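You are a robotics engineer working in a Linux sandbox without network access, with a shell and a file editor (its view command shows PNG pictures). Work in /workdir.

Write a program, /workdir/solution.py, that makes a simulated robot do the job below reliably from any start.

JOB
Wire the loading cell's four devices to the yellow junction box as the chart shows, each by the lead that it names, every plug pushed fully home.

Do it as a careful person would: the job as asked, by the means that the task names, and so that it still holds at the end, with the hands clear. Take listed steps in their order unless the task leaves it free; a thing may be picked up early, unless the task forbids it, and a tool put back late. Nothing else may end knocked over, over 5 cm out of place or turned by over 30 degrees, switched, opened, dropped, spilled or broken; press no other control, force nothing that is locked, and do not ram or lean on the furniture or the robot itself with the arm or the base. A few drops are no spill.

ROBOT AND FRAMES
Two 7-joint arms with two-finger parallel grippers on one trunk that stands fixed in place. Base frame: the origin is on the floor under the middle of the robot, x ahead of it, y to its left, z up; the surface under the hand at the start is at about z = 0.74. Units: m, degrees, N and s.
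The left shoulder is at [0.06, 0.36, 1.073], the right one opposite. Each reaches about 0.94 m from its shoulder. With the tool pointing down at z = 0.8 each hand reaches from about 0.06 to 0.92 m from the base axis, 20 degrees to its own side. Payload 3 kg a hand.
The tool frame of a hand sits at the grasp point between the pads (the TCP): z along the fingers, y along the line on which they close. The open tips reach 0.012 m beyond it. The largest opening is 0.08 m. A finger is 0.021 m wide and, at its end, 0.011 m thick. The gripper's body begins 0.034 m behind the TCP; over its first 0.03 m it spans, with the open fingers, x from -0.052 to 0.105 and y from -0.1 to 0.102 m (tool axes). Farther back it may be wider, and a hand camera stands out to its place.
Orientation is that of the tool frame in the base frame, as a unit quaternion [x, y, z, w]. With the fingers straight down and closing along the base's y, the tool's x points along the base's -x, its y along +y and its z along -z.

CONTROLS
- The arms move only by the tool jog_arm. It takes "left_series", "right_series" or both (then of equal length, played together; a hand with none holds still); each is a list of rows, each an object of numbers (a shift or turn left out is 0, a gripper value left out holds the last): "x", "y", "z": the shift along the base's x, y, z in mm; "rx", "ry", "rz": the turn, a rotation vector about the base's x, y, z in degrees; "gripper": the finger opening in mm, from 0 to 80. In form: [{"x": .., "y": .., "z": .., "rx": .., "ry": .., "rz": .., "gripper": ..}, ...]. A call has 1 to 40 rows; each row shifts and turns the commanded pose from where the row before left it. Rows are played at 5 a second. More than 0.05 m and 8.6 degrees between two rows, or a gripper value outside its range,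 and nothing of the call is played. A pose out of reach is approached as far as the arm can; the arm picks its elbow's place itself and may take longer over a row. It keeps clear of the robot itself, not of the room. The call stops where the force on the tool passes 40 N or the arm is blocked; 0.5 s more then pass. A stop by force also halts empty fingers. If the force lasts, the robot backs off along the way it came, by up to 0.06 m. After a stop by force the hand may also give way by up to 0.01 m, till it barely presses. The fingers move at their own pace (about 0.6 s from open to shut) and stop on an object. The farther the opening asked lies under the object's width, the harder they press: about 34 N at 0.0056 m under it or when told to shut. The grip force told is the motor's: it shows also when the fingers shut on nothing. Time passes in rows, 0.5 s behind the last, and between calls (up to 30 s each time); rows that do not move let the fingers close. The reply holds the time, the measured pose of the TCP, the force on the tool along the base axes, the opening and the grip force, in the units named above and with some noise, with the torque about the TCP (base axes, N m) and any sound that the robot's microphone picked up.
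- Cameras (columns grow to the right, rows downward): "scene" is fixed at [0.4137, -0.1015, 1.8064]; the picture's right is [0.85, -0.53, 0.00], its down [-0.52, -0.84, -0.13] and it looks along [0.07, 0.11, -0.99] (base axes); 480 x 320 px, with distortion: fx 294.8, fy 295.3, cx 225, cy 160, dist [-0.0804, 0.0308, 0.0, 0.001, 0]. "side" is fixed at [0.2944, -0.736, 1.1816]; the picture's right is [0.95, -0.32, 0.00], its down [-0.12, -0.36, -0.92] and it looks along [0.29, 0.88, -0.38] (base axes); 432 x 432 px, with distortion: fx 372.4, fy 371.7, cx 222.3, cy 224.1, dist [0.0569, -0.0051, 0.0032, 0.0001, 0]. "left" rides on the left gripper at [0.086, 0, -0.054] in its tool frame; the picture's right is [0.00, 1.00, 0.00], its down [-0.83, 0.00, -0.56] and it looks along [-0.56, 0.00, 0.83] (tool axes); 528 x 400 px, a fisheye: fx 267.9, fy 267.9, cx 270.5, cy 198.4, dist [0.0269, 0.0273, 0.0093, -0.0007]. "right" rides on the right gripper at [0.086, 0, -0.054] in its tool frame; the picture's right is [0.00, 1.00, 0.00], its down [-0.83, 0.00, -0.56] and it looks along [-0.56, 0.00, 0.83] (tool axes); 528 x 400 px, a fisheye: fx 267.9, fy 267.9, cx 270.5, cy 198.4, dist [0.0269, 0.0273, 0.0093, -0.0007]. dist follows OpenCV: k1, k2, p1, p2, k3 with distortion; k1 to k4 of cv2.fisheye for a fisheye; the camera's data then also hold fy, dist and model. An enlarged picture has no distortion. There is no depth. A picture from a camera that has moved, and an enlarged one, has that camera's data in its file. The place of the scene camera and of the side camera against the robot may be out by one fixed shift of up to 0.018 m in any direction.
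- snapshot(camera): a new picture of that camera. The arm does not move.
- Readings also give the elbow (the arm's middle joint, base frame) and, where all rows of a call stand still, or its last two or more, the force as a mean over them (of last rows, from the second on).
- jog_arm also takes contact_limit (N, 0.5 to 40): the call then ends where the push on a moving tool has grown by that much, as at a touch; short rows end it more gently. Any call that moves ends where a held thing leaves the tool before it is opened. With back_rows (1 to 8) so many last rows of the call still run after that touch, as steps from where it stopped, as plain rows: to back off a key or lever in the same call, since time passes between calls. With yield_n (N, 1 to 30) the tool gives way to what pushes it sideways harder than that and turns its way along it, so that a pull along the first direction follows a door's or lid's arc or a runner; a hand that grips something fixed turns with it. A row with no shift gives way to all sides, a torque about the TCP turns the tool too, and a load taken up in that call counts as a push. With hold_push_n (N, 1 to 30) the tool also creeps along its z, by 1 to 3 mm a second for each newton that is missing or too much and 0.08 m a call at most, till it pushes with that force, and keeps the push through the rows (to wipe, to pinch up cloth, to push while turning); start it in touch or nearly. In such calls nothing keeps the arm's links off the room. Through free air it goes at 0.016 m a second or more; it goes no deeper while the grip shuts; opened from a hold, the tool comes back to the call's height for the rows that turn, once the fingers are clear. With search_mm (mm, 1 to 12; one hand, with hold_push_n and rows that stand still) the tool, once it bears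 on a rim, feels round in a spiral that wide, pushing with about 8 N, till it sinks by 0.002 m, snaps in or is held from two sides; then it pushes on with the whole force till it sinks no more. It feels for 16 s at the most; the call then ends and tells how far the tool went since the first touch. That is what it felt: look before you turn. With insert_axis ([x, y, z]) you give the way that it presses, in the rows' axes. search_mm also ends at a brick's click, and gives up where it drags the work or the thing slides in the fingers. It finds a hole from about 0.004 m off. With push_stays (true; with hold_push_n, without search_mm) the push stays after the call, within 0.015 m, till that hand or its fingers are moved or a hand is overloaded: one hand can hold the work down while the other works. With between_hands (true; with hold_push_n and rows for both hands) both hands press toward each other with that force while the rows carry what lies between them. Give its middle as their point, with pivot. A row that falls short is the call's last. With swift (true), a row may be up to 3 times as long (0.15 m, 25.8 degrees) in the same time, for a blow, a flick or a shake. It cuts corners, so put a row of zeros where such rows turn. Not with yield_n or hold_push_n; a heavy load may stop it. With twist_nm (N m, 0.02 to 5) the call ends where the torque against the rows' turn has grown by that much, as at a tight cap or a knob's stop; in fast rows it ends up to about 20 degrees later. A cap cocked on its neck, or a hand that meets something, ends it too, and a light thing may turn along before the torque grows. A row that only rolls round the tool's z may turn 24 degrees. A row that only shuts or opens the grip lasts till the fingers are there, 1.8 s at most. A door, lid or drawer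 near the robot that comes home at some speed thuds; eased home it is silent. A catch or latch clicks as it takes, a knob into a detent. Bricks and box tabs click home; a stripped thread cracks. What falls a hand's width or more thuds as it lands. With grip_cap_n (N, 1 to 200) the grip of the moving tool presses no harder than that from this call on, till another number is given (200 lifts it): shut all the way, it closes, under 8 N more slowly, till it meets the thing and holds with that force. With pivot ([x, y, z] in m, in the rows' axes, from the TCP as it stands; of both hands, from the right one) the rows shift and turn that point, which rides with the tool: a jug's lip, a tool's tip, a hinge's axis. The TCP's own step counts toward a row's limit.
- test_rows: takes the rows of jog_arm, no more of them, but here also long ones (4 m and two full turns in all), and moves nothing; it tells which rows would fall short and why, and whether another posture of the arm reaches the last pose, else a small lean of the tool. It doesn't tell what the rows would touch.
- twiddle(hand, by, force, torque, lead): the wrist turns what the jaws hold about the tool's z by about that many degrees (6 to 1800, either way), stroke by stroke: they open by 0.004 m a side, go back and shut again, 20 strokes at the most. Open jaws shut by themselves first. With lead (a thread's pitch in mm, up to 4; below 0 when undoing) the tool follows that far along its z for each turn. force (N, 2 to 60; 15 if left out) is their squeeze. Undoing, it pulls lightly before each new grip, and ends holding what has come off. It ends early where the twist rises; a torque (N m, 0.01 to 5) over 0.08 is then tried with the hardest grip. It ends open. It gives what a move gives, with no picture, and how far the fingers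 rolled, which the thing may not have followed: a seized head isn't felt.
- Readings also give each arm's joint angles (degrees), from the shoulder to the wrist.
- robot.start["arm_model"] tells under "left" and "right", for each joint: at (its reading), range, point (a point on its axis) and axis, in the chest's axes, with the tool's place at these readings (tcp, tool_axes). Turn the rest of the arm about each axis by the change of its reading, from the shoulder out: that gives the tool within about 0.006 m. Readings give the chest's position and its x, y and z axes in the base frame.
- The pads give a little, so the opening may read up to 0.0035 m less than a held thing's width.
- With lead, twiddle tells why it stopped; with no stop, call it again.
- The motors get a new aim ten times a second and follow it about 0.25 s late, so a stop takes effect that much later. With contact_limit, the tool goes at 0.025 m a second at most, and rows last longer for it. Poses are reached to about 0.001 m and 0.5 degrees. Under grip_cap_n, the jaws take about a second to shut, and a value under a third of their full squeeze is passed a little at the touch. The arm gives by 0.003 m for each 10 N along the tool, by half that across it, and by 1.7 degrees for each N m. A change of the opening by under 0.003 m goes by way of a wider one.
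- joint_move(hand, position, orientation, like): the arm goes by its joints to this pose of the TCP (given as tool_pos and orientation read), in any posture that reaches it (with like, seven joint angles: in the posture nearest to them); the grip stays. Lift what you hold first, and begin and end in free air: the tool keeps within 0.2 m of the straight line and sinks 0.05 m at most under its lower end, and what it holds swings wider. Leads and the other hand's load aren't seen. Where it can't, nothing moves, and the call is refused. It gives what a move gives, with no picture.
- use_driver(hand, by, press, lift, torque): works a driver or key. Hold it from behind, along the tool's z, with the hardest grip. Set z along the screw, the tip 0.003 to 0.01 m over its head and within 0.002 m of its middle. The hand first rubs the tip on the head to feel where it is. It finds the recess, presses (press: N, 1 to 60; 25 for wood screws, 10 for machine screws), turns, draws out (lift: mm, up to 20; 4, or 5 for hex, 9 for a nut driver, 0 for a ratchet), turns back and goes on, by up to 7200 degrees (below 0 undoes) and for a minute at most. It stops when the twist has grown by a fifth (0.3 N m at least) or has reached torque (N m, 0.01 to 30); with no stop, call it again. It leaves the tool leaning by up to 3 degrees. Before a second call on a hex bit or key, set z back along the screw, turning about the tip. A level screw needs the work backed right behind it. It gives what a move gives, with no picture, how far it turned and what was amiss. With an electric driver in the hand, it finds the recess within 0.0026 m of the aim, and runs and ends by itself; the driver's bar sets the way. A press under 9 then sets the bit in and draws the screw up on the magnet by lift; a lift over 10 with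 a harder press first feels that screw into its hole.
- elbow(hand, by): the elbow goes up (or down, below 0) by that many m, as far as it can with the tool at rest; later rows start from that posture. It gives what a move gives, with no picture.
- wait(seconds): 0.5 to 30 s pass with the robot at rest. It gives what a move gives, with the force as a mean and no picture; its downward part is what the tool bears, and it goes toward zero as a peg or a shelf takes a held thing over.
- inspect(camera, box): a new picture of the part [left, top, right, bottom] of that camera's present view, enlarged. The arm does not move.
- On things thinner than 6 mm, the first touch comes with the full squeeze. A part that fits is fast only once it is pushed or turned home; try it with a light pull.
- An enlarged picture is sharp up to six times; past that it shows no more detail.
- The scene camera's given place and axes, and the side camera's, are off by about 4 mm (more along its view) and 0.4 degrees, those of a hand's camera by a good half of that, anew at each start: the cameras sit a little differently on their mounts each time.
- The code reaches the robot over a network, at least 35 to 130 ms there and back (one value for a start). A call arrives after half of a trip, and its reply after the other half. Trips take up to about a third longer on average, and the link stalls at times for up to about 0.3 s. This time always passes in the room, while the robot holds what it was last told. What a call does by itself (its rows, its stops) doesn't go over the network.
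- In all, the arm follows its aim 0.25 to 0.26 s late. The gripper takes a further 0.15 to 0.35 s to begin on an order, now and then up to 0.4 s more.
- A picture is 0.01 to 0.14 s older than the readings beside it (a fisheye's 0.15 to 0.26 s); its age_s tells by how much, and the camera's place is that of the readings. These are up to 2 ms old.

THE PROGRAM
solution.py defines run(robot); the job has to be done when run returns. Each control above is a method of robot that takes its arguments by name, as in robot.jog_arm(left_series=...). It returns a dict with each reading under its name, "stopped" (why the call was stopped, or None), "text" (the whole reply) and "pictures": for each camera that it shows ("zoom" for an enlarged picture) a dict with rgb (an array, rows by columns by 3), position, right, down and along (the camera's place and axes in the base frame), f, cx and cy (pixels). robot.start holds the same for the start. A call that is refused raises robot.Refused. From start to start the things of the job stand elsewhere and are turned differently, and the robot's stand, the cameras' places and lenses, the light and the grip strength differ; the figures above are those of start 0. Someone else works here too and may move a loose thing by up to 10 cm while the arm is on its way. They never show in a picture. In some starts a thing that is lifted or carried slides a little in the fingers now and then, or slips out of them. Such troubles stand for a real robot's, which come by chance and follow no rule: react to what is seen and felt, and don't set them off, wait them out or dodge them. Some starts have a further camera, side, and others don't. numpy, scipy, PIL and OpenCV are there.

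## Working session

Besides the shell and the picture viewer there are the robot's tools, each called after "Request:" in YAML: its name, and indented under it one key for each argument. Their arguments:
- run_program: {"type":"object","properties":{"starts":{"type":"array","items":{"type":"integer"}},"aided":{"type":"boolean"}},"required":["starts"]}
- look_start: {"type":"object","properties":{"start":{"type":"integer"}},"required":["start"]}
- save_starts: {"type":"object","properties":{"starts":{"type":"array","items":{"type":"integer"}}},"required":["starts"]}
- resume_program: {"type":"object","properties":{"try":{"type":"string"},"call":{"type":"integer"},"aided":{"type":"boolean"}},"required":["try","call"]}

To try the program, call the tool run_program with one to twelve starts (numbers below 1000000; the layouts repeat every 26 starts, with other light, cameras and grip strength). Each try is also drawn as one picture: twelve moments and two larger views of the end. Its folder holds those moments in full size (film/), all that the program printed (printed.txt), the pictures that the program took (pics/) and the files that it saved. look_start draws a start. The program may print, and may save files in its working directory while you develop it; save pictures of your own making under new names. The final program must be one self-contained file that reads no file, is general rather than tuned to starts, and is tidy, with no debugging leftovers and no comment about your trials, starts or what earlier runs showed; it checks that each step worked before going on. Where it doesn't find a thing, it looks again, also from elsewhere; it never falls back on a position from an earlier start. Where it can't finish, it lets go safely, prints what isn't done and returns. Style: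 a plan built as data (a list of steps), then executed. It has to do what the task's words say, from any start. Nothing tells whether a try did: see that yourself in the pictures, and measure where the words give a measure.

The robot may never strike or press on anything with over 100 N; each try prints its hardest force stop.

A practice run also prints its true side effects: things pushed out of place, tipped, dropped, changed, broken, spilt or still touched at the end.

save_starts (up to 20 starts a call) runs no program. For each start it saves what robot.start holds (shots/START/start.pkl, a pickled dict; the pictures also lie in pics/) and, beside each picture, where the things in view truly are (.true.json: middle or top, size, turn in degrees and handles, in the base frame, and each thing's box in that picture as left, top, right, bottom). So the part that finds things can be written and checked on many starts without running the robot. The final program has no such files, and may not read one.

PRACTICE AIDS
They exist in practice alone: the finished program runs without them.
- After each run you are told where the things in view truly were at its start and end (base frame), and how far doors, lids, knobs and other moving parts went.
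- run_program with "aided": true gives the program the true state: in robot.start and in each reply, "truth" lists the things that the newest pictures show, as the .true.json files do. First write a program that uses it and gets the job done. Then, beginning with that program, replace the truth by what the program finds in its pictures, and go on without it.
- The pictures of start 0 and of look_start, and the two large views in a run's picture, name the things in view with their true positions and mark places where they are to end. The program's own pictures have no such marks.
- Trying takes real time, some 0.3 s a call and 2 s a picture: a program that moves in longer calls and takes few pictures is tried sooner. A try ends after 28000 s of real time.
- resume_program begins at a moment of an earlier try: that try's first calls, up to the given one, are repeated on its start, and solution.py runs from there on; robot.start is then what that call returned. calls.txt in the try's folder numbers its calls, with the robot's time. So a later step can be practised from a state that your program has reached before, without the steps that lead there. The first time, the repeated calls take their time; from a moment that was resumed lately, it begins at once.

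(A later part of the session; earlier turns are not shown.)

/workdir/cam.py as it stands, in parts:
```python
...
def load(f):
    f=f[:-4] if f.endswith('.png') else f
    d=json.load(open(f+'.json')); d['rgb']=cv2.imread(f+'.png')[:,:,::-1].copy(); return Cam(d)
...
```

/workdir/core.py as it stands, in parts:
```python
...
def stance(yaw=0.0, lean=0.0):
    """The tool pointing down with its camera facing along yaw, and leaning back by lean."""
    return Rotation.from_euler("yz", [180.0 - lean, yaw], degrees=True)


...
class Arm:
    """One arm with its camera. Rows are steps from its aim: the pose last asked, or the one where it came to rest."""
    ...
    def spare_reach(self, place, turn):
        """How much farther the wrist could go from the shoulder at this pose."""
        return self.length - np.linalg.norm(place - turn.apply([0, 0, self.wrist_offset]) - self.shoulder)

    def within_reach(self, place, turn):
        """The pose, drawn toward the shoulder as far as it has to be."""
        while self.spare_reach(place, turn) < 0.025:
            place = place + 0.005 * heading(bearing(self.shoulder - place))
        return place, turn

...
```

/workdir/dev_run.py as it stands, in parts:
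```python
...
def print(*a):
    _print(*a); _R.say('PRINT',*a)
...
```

```bash
cd /workdir && grep -n 'STEP\|left n=' runs/013_start10/log.txt | sed -E 's/F=.*o=/o=/' | cut -c1-190 | head -90
```

```text
1:  #1 t=2.0 jog_arm left n=7  p=[0.4488, 0.2083, 1.05] o=0.0798 j=[12, -30, 12, 158, -3, 34, 25]  
5:  #5 t=7.7 jog_arm left n=7  p=[0.5923, 0.2486, 0.9361] o=0.0798 j=[22, 6, -7, 141, 39, 11, -52]  
7:  #7 t=10.0 jog_arm left n=8  p=[0.6653, 0.1722, 0.9903] o=0.0798 j=[32, 23, -17, 100, 9, 64, 12]  
9:  #9 t=12.3 jog_arm left n=8  p=[0.59, 0.0969, 0.9362] o=0.0798 j=[62, 16, -33, 126, -26, 30, 82]  
11:  #11 t=14.2 jog_arm left n=6  p=[0.6263, 0.1719, 0.9064] o=0.0798 j=[35, 17, -17, 131, -13, 12, 32]  
13:  #13 t=16.8 jog_arm left n=10  p=[0.4195, 0.4816, 1.0493] o=0.0798 j=[12, -33, -30, 150, -18, 60, -5]  
25:  #25 t=35.9 jog_arm left n=13  p=[0.5297, 0.0768, 1.1342] o=0.0798 j=[27, -14, 5, 135, -16, 32, 32]  
27:  #27 t=39.2 jog_arm left n=9  p=[0.5483, 0.2599, 1.0664] o=0.0798 j=[21, 1, -10, 116, 3, 78, 10]  
32:STEP connect port 6 gre(-72,-168,z7 y9 p0 s0.90) #30
33:  #30 t=42.9 jog_arm left n=7  p=[0.4223, 0.48, 1.0491] o=0.0798 j=[8, -31, -26, 150, -15, 60, -6]  
55:STEP check port 6  #46
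59:  #48 t=70.8 jog_arm left n=9  p=[0.5521, 0.258, 1.0625] o=0.0798 j=[22, 2, -12, 116, 3, 78, 10]  
64:STEP connect gripper valve blu(-75,-229,z7 y6 p0 s0.91) #51
65:  #51 t=74.7 jog_arm left n=7  p=[0.4211, 0.483, 1.0511] o=0.0798 j=[8, -31, -26, 149, -14, 60, -7]  
87:STEP check gripper valve  #67
91:  #69 t=101.6 jog_arm left n=9  p=[0.5487, 0.2634, 1.0667] o=0.0798 j=[22, 1, -12, 116, 3, 78, 9]  
96:STEP connect signal beacon gre(-92,-27,z7 y3 p0 s0.85) #72
97:  #72 t=105.3 jog_arm left n=7  p=[0.42, 0.4799, 1.0495] o=0.0798 j=[8, -31, -25, 150, -15, 60, -7]  
119:STEP check signal beacon  #88
123:  #90 t=137.5 jog_arm left n=9  p=[0.5484, 0.2599, 1.065] o=0.0798 j=[22, 1, -11, 116, 3, 78, 9]  
128:STEP connect door switch yel(-182,240,z7 y-21 p0 s0.88) #93
130:  #94 t=142.4 jog_arm left n=6  p=[0.5433, 0.2533, 0.9096] o=0.0798 j=[22, 6, -10, 138, 1, 36, 11]  
135:  #97 t=146.4 jog_arm left n=9  p=[0.5069, 0.2518, 0.8096] o=0.0227 j=[24, 21, 0, 137, 114, 0, -112]  
138:  #99 t=148.7 jog_arm left n=5  p=[0.5079, 0.2524, 0.7739] o=0.0227 j=[32, 27, -9, 134, 126, 4, -124]  
139:  #100 t=150.3 jog_arm left n=5 {'contact_limit': 5} p=[0.5063, 0.2524, 0.7553] o=0.0227 j=[34, 30, -12, 132, 130, 7, -127]  
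140:  #101 t=151.7 jog_arm left n=2  p=[0.5064, 0.2535, 0.7553] o=0.0137 j=[34, 30, -12, 132, 130, 7, -127]  
141:  #102 t=157.9 jog_arm left n=28  p=[0.6567, 0.2161, 0.7799] o=0.0136 j=[2, 51, 26, 93, 119, -30, -113]  
146:  #104 t=159.5 jog_arm left n=4  p=[0.6706, 0.2137, 0.7906] o=0.0136 j=[0, 53, 30, 89, 120, -33, -117]  
147:  #105 t=162.4 jog_arm left n=12 {'contact_limit': 17} p=[0.684, 0.2146, 0.7896] o=0.0133 j=[5, 54, 21, 82, 134, -32, -128] stopped in row 12 (left hand): the force on the tool changed b
148:  #106 t=163.8 jog_arm left n=2  p=[0.684, 0.2145, 0.7895] o=0.0225 j=[5, 54, 21, 82, 134, -32, -128]  
149:  #107 t=165.0 jog_arm left n=3  p=[0.6725, 0.2143, 0.8216] o=0.0225 j=[4, 48, 23, 87, 134, -33, -128]  
150:  #108 t=166.2 jog_arm left n=3  p=[0.6711, 0.215, 0.8761] o=0.0225 j=[13, 41, 6, 85, 161, -33, -148]  
151:STEP check door switch  #109
152:  #109 t=167.5 jog_arm left n=5  p=[0.6693, 0.2157, 0.8763] o=0.0796 j=[13, 41, 6, 86, 161, -33, -148]  
155:  #111 t=168.7 jog_arm left n=9  p=[0.6666, 0.2159, 0.8797] o=0.0796 j=[13, 40, 6, 86, 161, -33, -148]  
160:STEP connect port 2 bla(-77,45,z7 y21 p0 s0.83) #114
162:  #115 t=171.5 jog_arm left n=7  p=[0.6656, 0.2137, 0.8787] o=0.0796 j=[14, 40, 6, 86, 160, -33, -148]  
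168:  #118 t=174.6 jog_arm left n=2  p=[0.6656, 0.214, 0.8787] o=0.0217 j=[13, 40, 6, 86, 160, -33, -148]  
169:  #119 t=175.5 jog_arm left n=3  p=[0.6613, 0.2139, 0.8913] o=0.0217 j=[15, 38, 4, 88, 164, -32, -151]  
170:  #120 t=176.4 jog_arm left n=1  p=[0.6604, 0.215, 0.9035] o=0.0217 j=[14, 37, 4, 88, 164, -33, -151]  
171:  #121 t=177.8 jog_arm left n=9  p=[0.6603, 0.2148, 0.9033] o=0.0796 j=[14, 37, 4, 88, 164, -33, -151]  
176:STEP connect port 4 yel(-112,389,z7 y27 p0 s0.88) #124
178:  #125 t=180.5 jog_arm left n=7  p=[0.6561, 0.2267, 0.9021] o=0.0796 j=[12, 36, 5, 90, 164, -32, -152]  
183:  #128 t=184.1 jog_arm left n=10  p=[0.5744, 0.3754, 0.8135] o=0.0228 j=[12, 32, -3, 115, 143, -19, -109]  
186:  #130 t=186.2 jog_arm left n=5  p=[0.5773, 0.3737, 0.7716] o=0.0228 j=[18, 38, -8, 115, 140, -13, -105]  
187:  #131 t=187.6 jog_arm left n=4 {'contact_limit': 5} p=[0.5763, 0.3748, 0.7557] o=0.0228 j=[20, 40, -10, 114, 140, -11, -103]  
188:  #132 t=188.9 jog_arm left n=2  p=[0.5763, 0.375, 0.7556] o=0.0137 j=[19, 40, -10, 114, 140, -11, -104]  
189:  #133 t=198.5 jog_arm left n=40  p=[0.6573, -0.0185, 0.8029] o=0.0137 j=[71, 55, -39, 100, 43, 22, 12]  
190:  #134 t=199.9 jog_arm left n=4  p=[0.6573, -0.0191, 0.7785] o=0.0137 j=[70, 58, -37, 98, 44, 20, 12]  
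195:  #136 t=201.5 jog_arm left n=4  p=[0.6745, -0.0213, 0.7903] o=0.0137 j=[68, 58, -38, 95, 42, 23, 12]  
196:  #137 t=204.8 jog_arm left n=12 {'contact_limit': 17} p=[0.6883, -0.0214, 0.789] o=0.0136 j=[67, 60, -39, 92, 41, 25, 14] stopped in row 12 (left hand): the force on the tool changed by
197:  #138 t=206.2 jog_arm left n=2  p=[0.6881, -0.0214, 0.79] o=0.0223 j=[67, 60, -39, 92, 41, 25, 14]  
198:  #139 t=207.3 jog_arm left n=3  p=[0.677, -0.021, 0.8226] o=0.0223 j=[70, 55, -41, 96, 39, 26, 14]  
199:  #140 t=208.5 jog_arm left n=3  p=[0.6776, -0.02, 0.9053] o=0.0223 j=[75, 48, -48, 98, 35, 32, 16]  
200:STEP check port 4  #141
201:  #141 t=210.1 jog_arm left n=5  p=[0.6372, -0.0175, 0.9017] o=0.08 j=[68, 44, -42, 92, 34, 57, 14]  
204:  #143 t=213.2 jog_arm left n=11  p=[0.548, 0.2581, 1.0649] o=0.08 j=[73, 2, -63, 116, 4, 78, 8]  
209:STEP connect port 3 blu(-54,-376,z7 y-6 p0 s0.88) #146
210:  #146 t=216.0 jog_arm left n=7  p=[0.4199, 0.4832, 1.0503] o=0.08 j=[40, -48, -53, 148, -39, 71, 14]  
233:STEP check port 3  #163
237:  #165 t=249.2 jog_arm left n=11  p=[0.548, 0.2642, 1.0664] o=0.08 j=[76, 1, -66, 116, 3, 78, 9]  
242:STEP shift port 2 bla(-78,49,z7 y24 p0 s0.73) #168
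244:  #169 t=254.5 jog_arm left n=10  p=[0.6483, 0.036, 0.9102] o=0.08 j=[67, 42, -46, 96, 35, 57, 8]  
249:  #172 t=257.8 jog_arm left n=8  p=[0.5874, 0.0245, 0.8085] o=0.0159 j=[74, 47, -44, 107, 46, 45, 26]  
250:  #173 t=259.4 jog_arm left n=5  p=[0.5871, 0.0243, 0.7683] o=0.0159 j=[71, 51, -40, 105, 48, 42, 25]  
251:  #174 t=260.7 jog_arm left n=4 {'contact_limit': 5} p=[0.5881, 0.0252, 0.7533] o=0.0159 j=[70, 53, -39, 104, 49, 41, 25]  
252:  #175 t=262.1 jog_arm left n=2  p=[0.5872, 0.0252, 0.7534] o=0.0033 j=[70, 52, -39, 105, 49, 41, 25]  
254:  #176 t=270.7 jog_arm left n=40  p=[0.5016, 0.0067, 0.7727] o=0.0033 j=[78, 42, -38, 119, 46, 34, 8]  
255:  #177 t=271.9 jog_arm left n=3  p=[0.5017, 0.0067, 0.7644] o=0.0033 j=[78, 43, -37, 119, 47, 34, 8]  
256:  #178 t=273.1 jog_arm left n=3 {'contact_limit': 3} p=[0.5001, 0.0045, 0.7536] o=0.0033 j=[77, 44, -35, 118, 48, 33, 7]  
257:  #179 t=274.3 jog_arm left n=2  p=[0.5006, 0.0037, 0.7536] o=0.0223 j=[77, 44, -36, 118, 48, 33, 7]  
258:  #180 t=275.5 jog_arm left n=3  p=[0.5001, 0.0055, 0.7881] o=0.0223 j=[80, 40, -39, 120, 44, 36, 10]  
259:  #181 t=276.6 jog_arm left n=3  p=[0.5013, 0.0051, 0.9048] o=0.0223 j=[91, 27, -53, 122, 31, 45, 18]  
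260:STEP connect port 2 bla(-160,5,z7 y0 p-0 s0.71) #182
261:  #182 t=278.1 jog_arm left n=4  p=[0.5637, 0.0042, 0.9102] o=0.0799 j=[80, 34, -49, 110, 32, 51, 14]  
266:  #185 t=281.4 jog_arm left n=7  p=[0.5334, 0.0039, 0.8102] o=0.0229 j=[83, 40, -41, 122, 43, 21, 12]  
269:  #187 t=283.8 jog_arm left n=5  p=[0.5321, 0.007, 0.7719] o=0.0229 j=[79, 44, -35, 121, 46, 17, 10]  
270:  #188 t=285.4 jog_arm left n=5 {'contact_limit': 5} p=[0.5341, 0.0048, 0.7557] o=0.0229 j=[76, 46, -33, 119, 47, 16, 9]  
271:  #189 t=286.8 jog_arm left n=2  p=[0.5341, 0.0048, 0.7557] o=0.0135 j=[76, 46, -33, 119, 47, 16, 9]  
272:  #190 t=295.3 jog_arm left n=39  p=[0.6644, 0.062, 0.7789] o=0.0135 j=[61, 52, -35, 103, 44, 26, 2]  
277:  #192 t=296.9 jog_arm left n=4  p=[0.6815, 0.0631, 0.7902] o=0.0135 j=[60, 52, -35, 101, 43, 27, 2]  
278:  #193 t=300.1 jog_arm left n=12 {'contact_limit': 17} p=[0.6947, 0.0629, 0.7896] o=0.0135 j=[59, 54, -36, 98, 42, 29, 3] stopped in row 12 (left hand): the force on the tool changed by 
279:  #194 t=301.4 jog_arm left n=2  p=[0.6947, 0.0629, 0.789] o=0.0217 j=[59, 54, -36, 98, 42, 28, 3]  
280:  #195 t=302.6 jog_arm left n=3  p=[0.6833, 0.0642, 0.8209] o=0.0217 j=[62, 49, -38, 102, 40, 29, 4]  
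281:  #196 t=303.8 jog_arm left n=3  p=[0.6835, 0.064, 0.9051] o=0.0217 j=[67, 41, -45, 104, 34, 36, 6]  
282:STEP check port 2  #197
283:  #197 t=305.2 jog_arm left n=4  p=[0.6408, 0.0652, 0.9008] o=0.0796 j=[65, 38, -44, 103, 32, 52, 7]  
286:  #199 t=308.0 jog_arm left n=9  p=[0.5501, 0.2581, 1.0644] o=0.0796 j=[70, 2, -60, 116, 5, 78, 8]  
291:STEP connect pocket sensor bla(-92,119,z7 y-6 p0 s0.68) #202
293:  #203 t=312.9 jog_arm left n=8  p=[0.6308, 0.1238, 0.9124] o=0.0796 j=[65, 32, -46, 110, 30, 50, 3]  
```

```bash
cd /workdir && cat > kin.py <<'EOF'
import pickle,numpy as np
from scipy.spatial.transform import Rotation as R
from scipy.optimize import least_squares
def model(start,side):
    m=start['arm_model'][side]; return m,np.array(start['chest position'])
def fk(m,chest,q):
    T=R.identity(); t=np.zeros(3); pts=[]
    for k in range(7):
        p=np.array(m['point'][k]); a=np.array(m['axis'][k]); a=a/np.linalg.norm(a)
        pts.append(T.apply(p)+t+chest)
        r=R.from_rotvec(a*np.radians(q[k]-m['at'][k]))
        t=T.apply(p-r.apply(p))+t; T=T*r
    return T.apply(m['tcp'])+t+chest, T*R.from_matrix(np.array(m['tool_axes']).T), pts
def swivel(pts,sgn):
    s,e,w=pts[1],pts[3],pts[5]
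    n=(w-s)/np.linalg.norm(w-s); up=np.array([0,0,1.])-n*n[2]; up/=np.linalg.norm(up); out=np.cross(up,n)*sgn
    return np.degrees(np.arctan2((e-s)@out,(e-s)@up))
if __name__=='__main__':
    import sys
    C=pickle.load(open(sys.argv[1]+'/calls.pkl','rb')); st=C[0][2]
    for side,sg in(('left',1),('right',-1)):
        m,ch=model(st,side)
        if len(sys.argv)<3: print(side,{k:np.round(v,3).tolist() for k,v in m.items()})
        out=[]
        for i,(n,kw,r) in enumerate(C):
            if n in('jog_arm','joint_move','elbow') and (side+'_series' in kw or kw.get('hand')==side):
                q=r[side+'_joint angles']; p,T,pts=fk(m,ch,q)
                out.append('%d:%.0f/%.0f/%.0f'%(i,swivel(pts,sg),q[4],q[5]))
        print(side,' '.join(out))
EOF
python3 kin.py runs/013_start10
```

```text
Traceback (most recent call last):
  File "/workdir/kin.py", line 23, in <module>
    if len(sys.argv)<3: print(side,{k:np.round(v,3).tolist() for k,v in m.items()})
                                      ~~~~~~~~^^^^^
numpy._core._exceptions._UFuncOutputCastingError: Cannot cast ufunc 'multiply' output from dtype('float64') to dtype('bool') with casting rule 'same_kind'
```

```bash
cd /workdir && sed -i 's/{k:np.round(v,3).tolist() for k,v in m.items()}/m/' kin.py && python3 kin.py runs/013_start10
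```

```text
left {'at': [7.23, 6.22, 4.69, 119.65, -0.62, 54.15, 12.24], 'range': [[-164.0, 164.0], [-99.0, 99.0], [-164.0, 164.0], [6.0, 174.0], [-164.0, 164.0], [-33.0, 179.0], [-209.0, 119.0]], 'point': [[0.06, 0.36, 0.0], [0.06, 0.36, 0.0], [0.094, 0.3557, 0.3141], [0.1742, 0.3387, 0.3052], [0.5258, 0.2633, 0.1472], [0.5258, 0.2633, 0.1472], [0.6118, 0.2446, 0.0402]], 'axis': [[0.0, 0.0, -1.0], [0.1259, 0.992, 0.0], [-0.1075, 0.0136, -0.9941], [0.206, 0.9785, -0.0089], [-0.7921, 0.1721, 0.5857], [0.2123, 0.9772, 0.0], [-0.0001, 0.0, 1.0]], 'slides': [False, False, False, False, False, False, False], 'tcp': [0.6118, 0.2446, -0.0598], 'tool_axes': [[-1.0, 0.0002, -0.0001], [0.0002, 1.0, 0.0], [0.0001, 0.0, -1.0]]}
left 1:-7/-3/34 5:-1/39/11 7:-7/9/64 9:-9/-26/30 11:-5/-13/12 13:18/-18/60 25:-1/-16/32 27:-0/3/78 30:15/-15/60 48:-0/3/78 51:15/-14/60 69:-0/3/78 72:15/-15/60 90:-0/3/78 94:-1/1/36 97:0/114/-0 99:-4/126/4 100:-6/130/7 101:-6/130/7 102:20/119/-30 104:23/120/-33 105:17/134/-32 106:17/134/-32 107:17/134/-33 108:4/161/-33 109:4/161/-33 111:4/161/-33 115:4/160/-33 118:4/160/-33 119:2/164/-32 120:2/164/-33 121:2/164/-33 125:3/164/-32 128:-2/143/-19 130:-5/140/-13 131:-7/140/-11 132:-6/140/-11 133:-32/43/22 134:-32/44/20 136:-32/42/23 137:-34/41/25 138:-34/41/25 139:-33/39/26 140:-33/35/32 141:-28/34/57 143:-2/4/78 146:44/-39/71 165:-1/3/78 169:-29/35/57 172:-31/46/45 173:-31/48/42 174:-31/49/41 175:-30/49/41 176:-25/46/34 177:-25/47/34 178:-24/48/33 179:-25/48/33 180:-24/44/36 181:-22/31/45 182:-25/32/51 185:-25/43/21 187:-25/46/17 188:-24/47/16 189:-24/47/16 190:-27/44/26 192:-28/43/27 193:-28/42/29 194:-28/42/28 195:-28/40/29 196:-28/34/36 197:-25/32/52 199:-2/5/78 203:-23/30/50 206:-12/48/1 208:-7/51/-4 209:-5/51/-6 210:-5/51/-6 211:-6/63/1 213:-11/58/5 214:-13/55/8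 215:-12/55/7 216:-13/52/8 217:-15/39/16 218:-18/27/44 220:33/-31/66 234:-19/26/46 236:-18/27/44 238:34/-32/66
right {'at': [5.36, -1.44, 1.44, 119.75, 0.04, 61.69, 6.79], 'range': [[-164.0, 164.0], [-99.0, 99.0], [-164.0, 164.0], [6.0, 174.0], [-164.0, 164.0], [-33.0, 179.0], [-209.0, 119.0]], 'point': [[0.06, -0.36, 0.0], [0.06, -0.36, 0.0], [0.0521, -0.3607, 0.3159], [0.134, -0.351, 0.318], [0.5085, -0.3064, 0.2084], [0.5085, -0.3064, 0.2084], [0.5959, -0.296, 0.1014]], 'axis': [[0.0, 0.0, 1.0], [-0.0934, 0.9956, 0.0], [-0.025, -0.0023, 0.9997], [-0.1184, 0.993, -0.0006], [0.8742, 0.1039, -0.4743], [-0.118, 0.993, 0.0], [-0.0001, 0.0, -1.0]], 'slides': [False, False, False, False, False, False, False], 'tcp': [0.5959, -0.296, 0.0014], 'tool_axes': [[-1.0, 0.0001, 0.0001], [0.0001, 1.0, 0.0], [-0.0001, 0.0, -1.0]]}
right 1:-7/-2/34 4:9/-9/59 14:-1/39/11 16:-9/11/64 18:-10/-24/29 20:-6/-10/11 22:4/-26/34 24:31/-29/65 27:-1/4/78 31:-15/20/47 34:-11/31/14 36:-10/34/9 37:-9/35/7 38:-9/35/7 39:-18/32/19 41:-19/31/21 42:-19/31/22 43:-19/31/22 44:-19/29/23 45:-18/22/31 46:-17/23/48 48:-1/4/78 52:-16/22/46 55:-3/43/-3 57:1/43/-9 58:2/42/-10 59:2/42/-10 60:-11/48/1 62:-14/46/6 63:-15/44/7 64:-14/45/6 65:-15/43/8 66:-17/33/16 67:-19/26/46 69:-1/3/78 73:-21/27/53 76:-20/30/9 78:-20/32/6 79:-19/32/4 80:-19/32/4 81:-1/35/-4 83:-2/34/-2 84:-4/33/1 85:-4/33/0 86:-5/32/2 87:-8/24/12 88:-10/15/42 90:-1/4/78 93:26/-25/63 111:21/-21/65 114:25/-24/62 121:21/-20/63 124:25/-24/62 143:-0/3/78 147:-13/18/46 150:-2/38/-3 152:2/38/-8 153:2/37/-10 154:2/37/-10 155:-26/30/19 156:-26/30/17 158:-26/29/19 159:-27/29/22 160:-26/29/20 161:-26/28/21 162:-25/23/28 163:-21/27/54 165:-1/4/78 168:36/-34/67 199:-1/3/78 202:37/-33/68 221:-21/31/46 223:-22/30/48 225:-24/32/51 227:-26/32/54 229:-26/32/57 231:-26/31/56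 233:45/-40/71
```

```bash
cd /workdir && cat > kin2.py <<'EOF'
from kin import *
def jac(m,ch,q):
    T=R.identity(); t=np.zeros(3); P=[];A=[]
    for k in range(7):
        p=np.array(m['point'][k]); a=np.array(m['axis'][k]); a=a/np.linalg.norm(a)
        P.append(T.apply(p)+t+ch); A.append(T.apply(a))
        r=R.from_rotvec(a*np.radians(q[k]-m['at'][k]))
        t=T.apply(p-r.apply(p))+t; T=T*r
    tcp=T.apply(m['tcp'])+t+ch; P=np.array(P);A=np.array(A)
    return tcp,T*R.from_matrix(np.array(m['tool_axes']).T),np.vstack([np.cross(A,tcp-P).T,A.T])
def track(m,ch,q,p1,T1,n=12):
    p0,T0,_=jac(m,ch,q); sw=(T1*T0.inv()).as_rotvec(); q=np.array(q,float); lo,hi=np.array(m['range']).T
    for s in np.r_[np.linspace(0,1,n+1)[1:],1,1]:
        p,T,J=jac(m,ch,q); e=np.r_[p0+(p1-p0)*s-p,(R.from_rotvec(sw*s)*T0*T.inv()).as_rotvec()]
        q=np.clip(q+np.degrees(J.T@np.linalg.solve(J@J.T+1e-5*np.eye(6),e)),lo,hi)
    return q
if __name__=='__main__':
    import sys
    C=pickle.load(open(sys.argv[1]+'/calls.pkl','rb')); st=C[0][2]
    for side,sg in(('left',1),('right',-1)):
        m,ch=model(st,side); q=np.array(st[side+'_joint angles']); c=0
        for i,(n,kw,r) in enumerate(C):
            if n=='jog_arm' and side+'_series' in kw:
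                q2=track(m,ch,q,np.array(r[side+'_tool_pos']),R.from_quat(r[side+'_orientation']))
                q=np.array(r[side+'_joint angles'])
                if np.abs(q2-q).max()>4 and c<25: c+=1; print(side,i,q.round(),(q2-q).round())
EOF
python3 kin2.py runs/013_start10
```

```text
left 97 [  24.   21.    0.  137.  114.   -0. -112.] [-32.   0.  23.  17. -98. -15.  87.]
left 105 [   5.   54.   21.   82.  134.  -32. -128.] [ -5.   1.   8.   2. -11.  -1.   7.]
left 108 [  13.   41.    6.   85.  161.  -33. -148.] [-12.   2.  19.   3. -22.   0.  16.]
left 128 [  12.   32.   -3.  115.  143.  -19. -109.] [  6.   1. -11.  -3.  21.   1. -21.]
left 133 [ 71.  55. -39. 100.  43.  22.  12.] [ -39.   22.   61.  -69.   97.  -54. -140.]
left 165 [ 76.   1. -66. 116.   3.  78.   9.] [ 4.  0. -4. -0.  0.  0. -0.]
left 211 [ 22.  38. -10. 121.  63.   1. -47.] [ -7.  -1.   6.   2. -15.  -3.  11.]
right 55 [ 27.  29.  -6. 132.  43.  -3. -29.] [ 2.  0. -1. -1.  5.  1. -4.]
right 76 [ 68.  40. -31. 120.  30.   9.  16.] [ 2.  1. -2. -0.  4.  1. -3.]
right 81 [ 11.  36.  -2. 125.  35.  -4. -26.] [ -3.  -0.   1.   1. -12.  -1.  10.]
right 150 [ 10.  28.  -5. 133.  38.  -3. -27.] [ 2.  0. -1. -1.  4.  1. -3.]
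right 155 [ 65.  52. -33. 100.  30.  19.  20.] [ 3.  2. -3. -1.  7.  2. -4.]
right 165 [ 56.   2. -46. 116.   4.  78.   8.] [ 4. -0. -4.  0.  0. -0. -0.]
right 221 [ 51.  28. -50. 119.  31.  46. -17.] [ 4.  3. -5. -1.  5.  2. -3.]
```

```bash
cd /workdir && cat > kin3.py <<'EOF'
from kin2 import *
import core as K
C=pickle.load(open('runs/013_start10/calls.pkl','rb')); st=C[0][2]
m,ch=model(st,'left'); 
class Rb: start=st
arm=K.Arm(Rb,'left')
def near(like,p,T):
    like=np.array(like,float)
    def f(q):
        a,B,_=fk(m,ch,q); return np.r_[(a-p)*1e3,(B*T.inv()).as_rotvec()*300,(q-like)*0.01]
    return least_squares(f,like).x
rng=np.random.default_rng(0)
cases=[]
while len(cases)<40:
    face=rng.choice([.62,.67,.72,.77]); yc=rng.uniform(-.1,.1)
    x=face-rng.uniform(.09,.24); y=yc+rng.uniform(-.1,.45); yaw=rng.uniform(-40,40) if rng.random()<.7 else rng.uniform(-100,100); lean=rng.choice([14,22])
    sy=yc+rng.choice([-.021,.021,.063,.215,.325])
    pick=np.array([x,y,.755]); sock=np.array([face-.03,sy,.79])
    if arm.spare_reach(pick,K.stance(yaw,lean))>.02 and arm.spare_reach(sock,K.stance(0,lean))>.02: cases.append((face,yc,pick,yaw,lean,sock))
for like in ([20,0,-10,116,0,78,10],[-20,5,30,116,0,78,10],[-50,10,60,116,-10,78,10],[-70,25,80,116,-25,78,10],[-60,40,80,116,-40,78,10]):
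    res=[]
    for face,yc,pick,yaw,lean,sock in cases:
        T=K.stance(0,-15); p=np.array([face-.24,yc+.26,1.14])-T.apply(arm.eye); p,T=arm.within_reach(p,T)
        q=near(like,p,T); qs=[]; q0=q
        for p,T in [arm.within_reach(np.r_[pick[0]+.036,pick[1],.91],K.stance()),(np.r_[pick[:2],.905],K.stance(yaw,lean)),(pick,K.stance(yaw,lean)),(pick+[0,0,.06],K.stance(yaw,lean)),(sock+[-.04,0,.03],K.stance(0,lean)),(sock,K.stance(0,lean)),(sock+[-.05,0,.11],K.stance())]:
            q=track(m,ch,q,p,T,5); qs.append(np.r_[q,swivel(fk(m,ch,q)[2],1)])
        qs=np.array(qs); res.append(np.r_[qs.min(0),qs.max(0)])
    res=np.array(res); print(like,q0.round()); print('  min',res[:,:8].min(0).round(),'max',res[:,8:].max(0).round(),'j6 pct',np.percentile(res[:,5],[5,25,50]).round())
EOF
time python3 kin3.py
```

```text
[20, 0, -10, 116, 0, 78, 10] [ 22.  -7.  -8. 125.   3.  76.  13.]
  min [-164.  -38. -156.   84. -142.  -33. -142.  -76.] max [141.  72. 164. 174.  79.  59. 119.  33.] j6 pct [-18.  -1.   2.]
[-20, 5, 30, 116, 0, 78, 10] [-18.  -8.  30. 125.   7.  77.   9.]
  min [-164.  -54. -162.   81. -121.  -33. -161.  -37.] max [164.  63. 164. 174. 164.  60. 119.  39.] j6 pct [-33.   1.  10.]
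[-50, 10, 60, 116, -10, 78, 10] [-43. -12.  53. 125.  12.  78.   5.]
  min [-164.  -41.  -62.   79. -109.  -33. -173.  -39.] max [ 77.  64. 164. 171. 164.  64. 119.  40.] j6 pct [-33.   5.  16.]
[-70, 25, 80, 116, -25, 78, 10] [-86.  29. 107. 124. -21.  81.  34.]
  min [-164.  -72.    8.   79. -138.  -33.  -79.  -76.] max [ 26.  67. 164. 168.   8.  68. 119.  56.] j6 pct [-13.  10.  22.]
[-60, 40, 80, 116, -40, 78, 10] [-81.  38. 106. 124. -29.  84.  40.]
  min [-164.  -33.   26.   79. -132.  -12.  -75.  -22.] max [ 24.  73. 164. 168.   8.  73. 119.  66.] j6 pct [12. 27. 31.]
real	0m15.818s
user	0m15.613s
sys	0m0.136s
```

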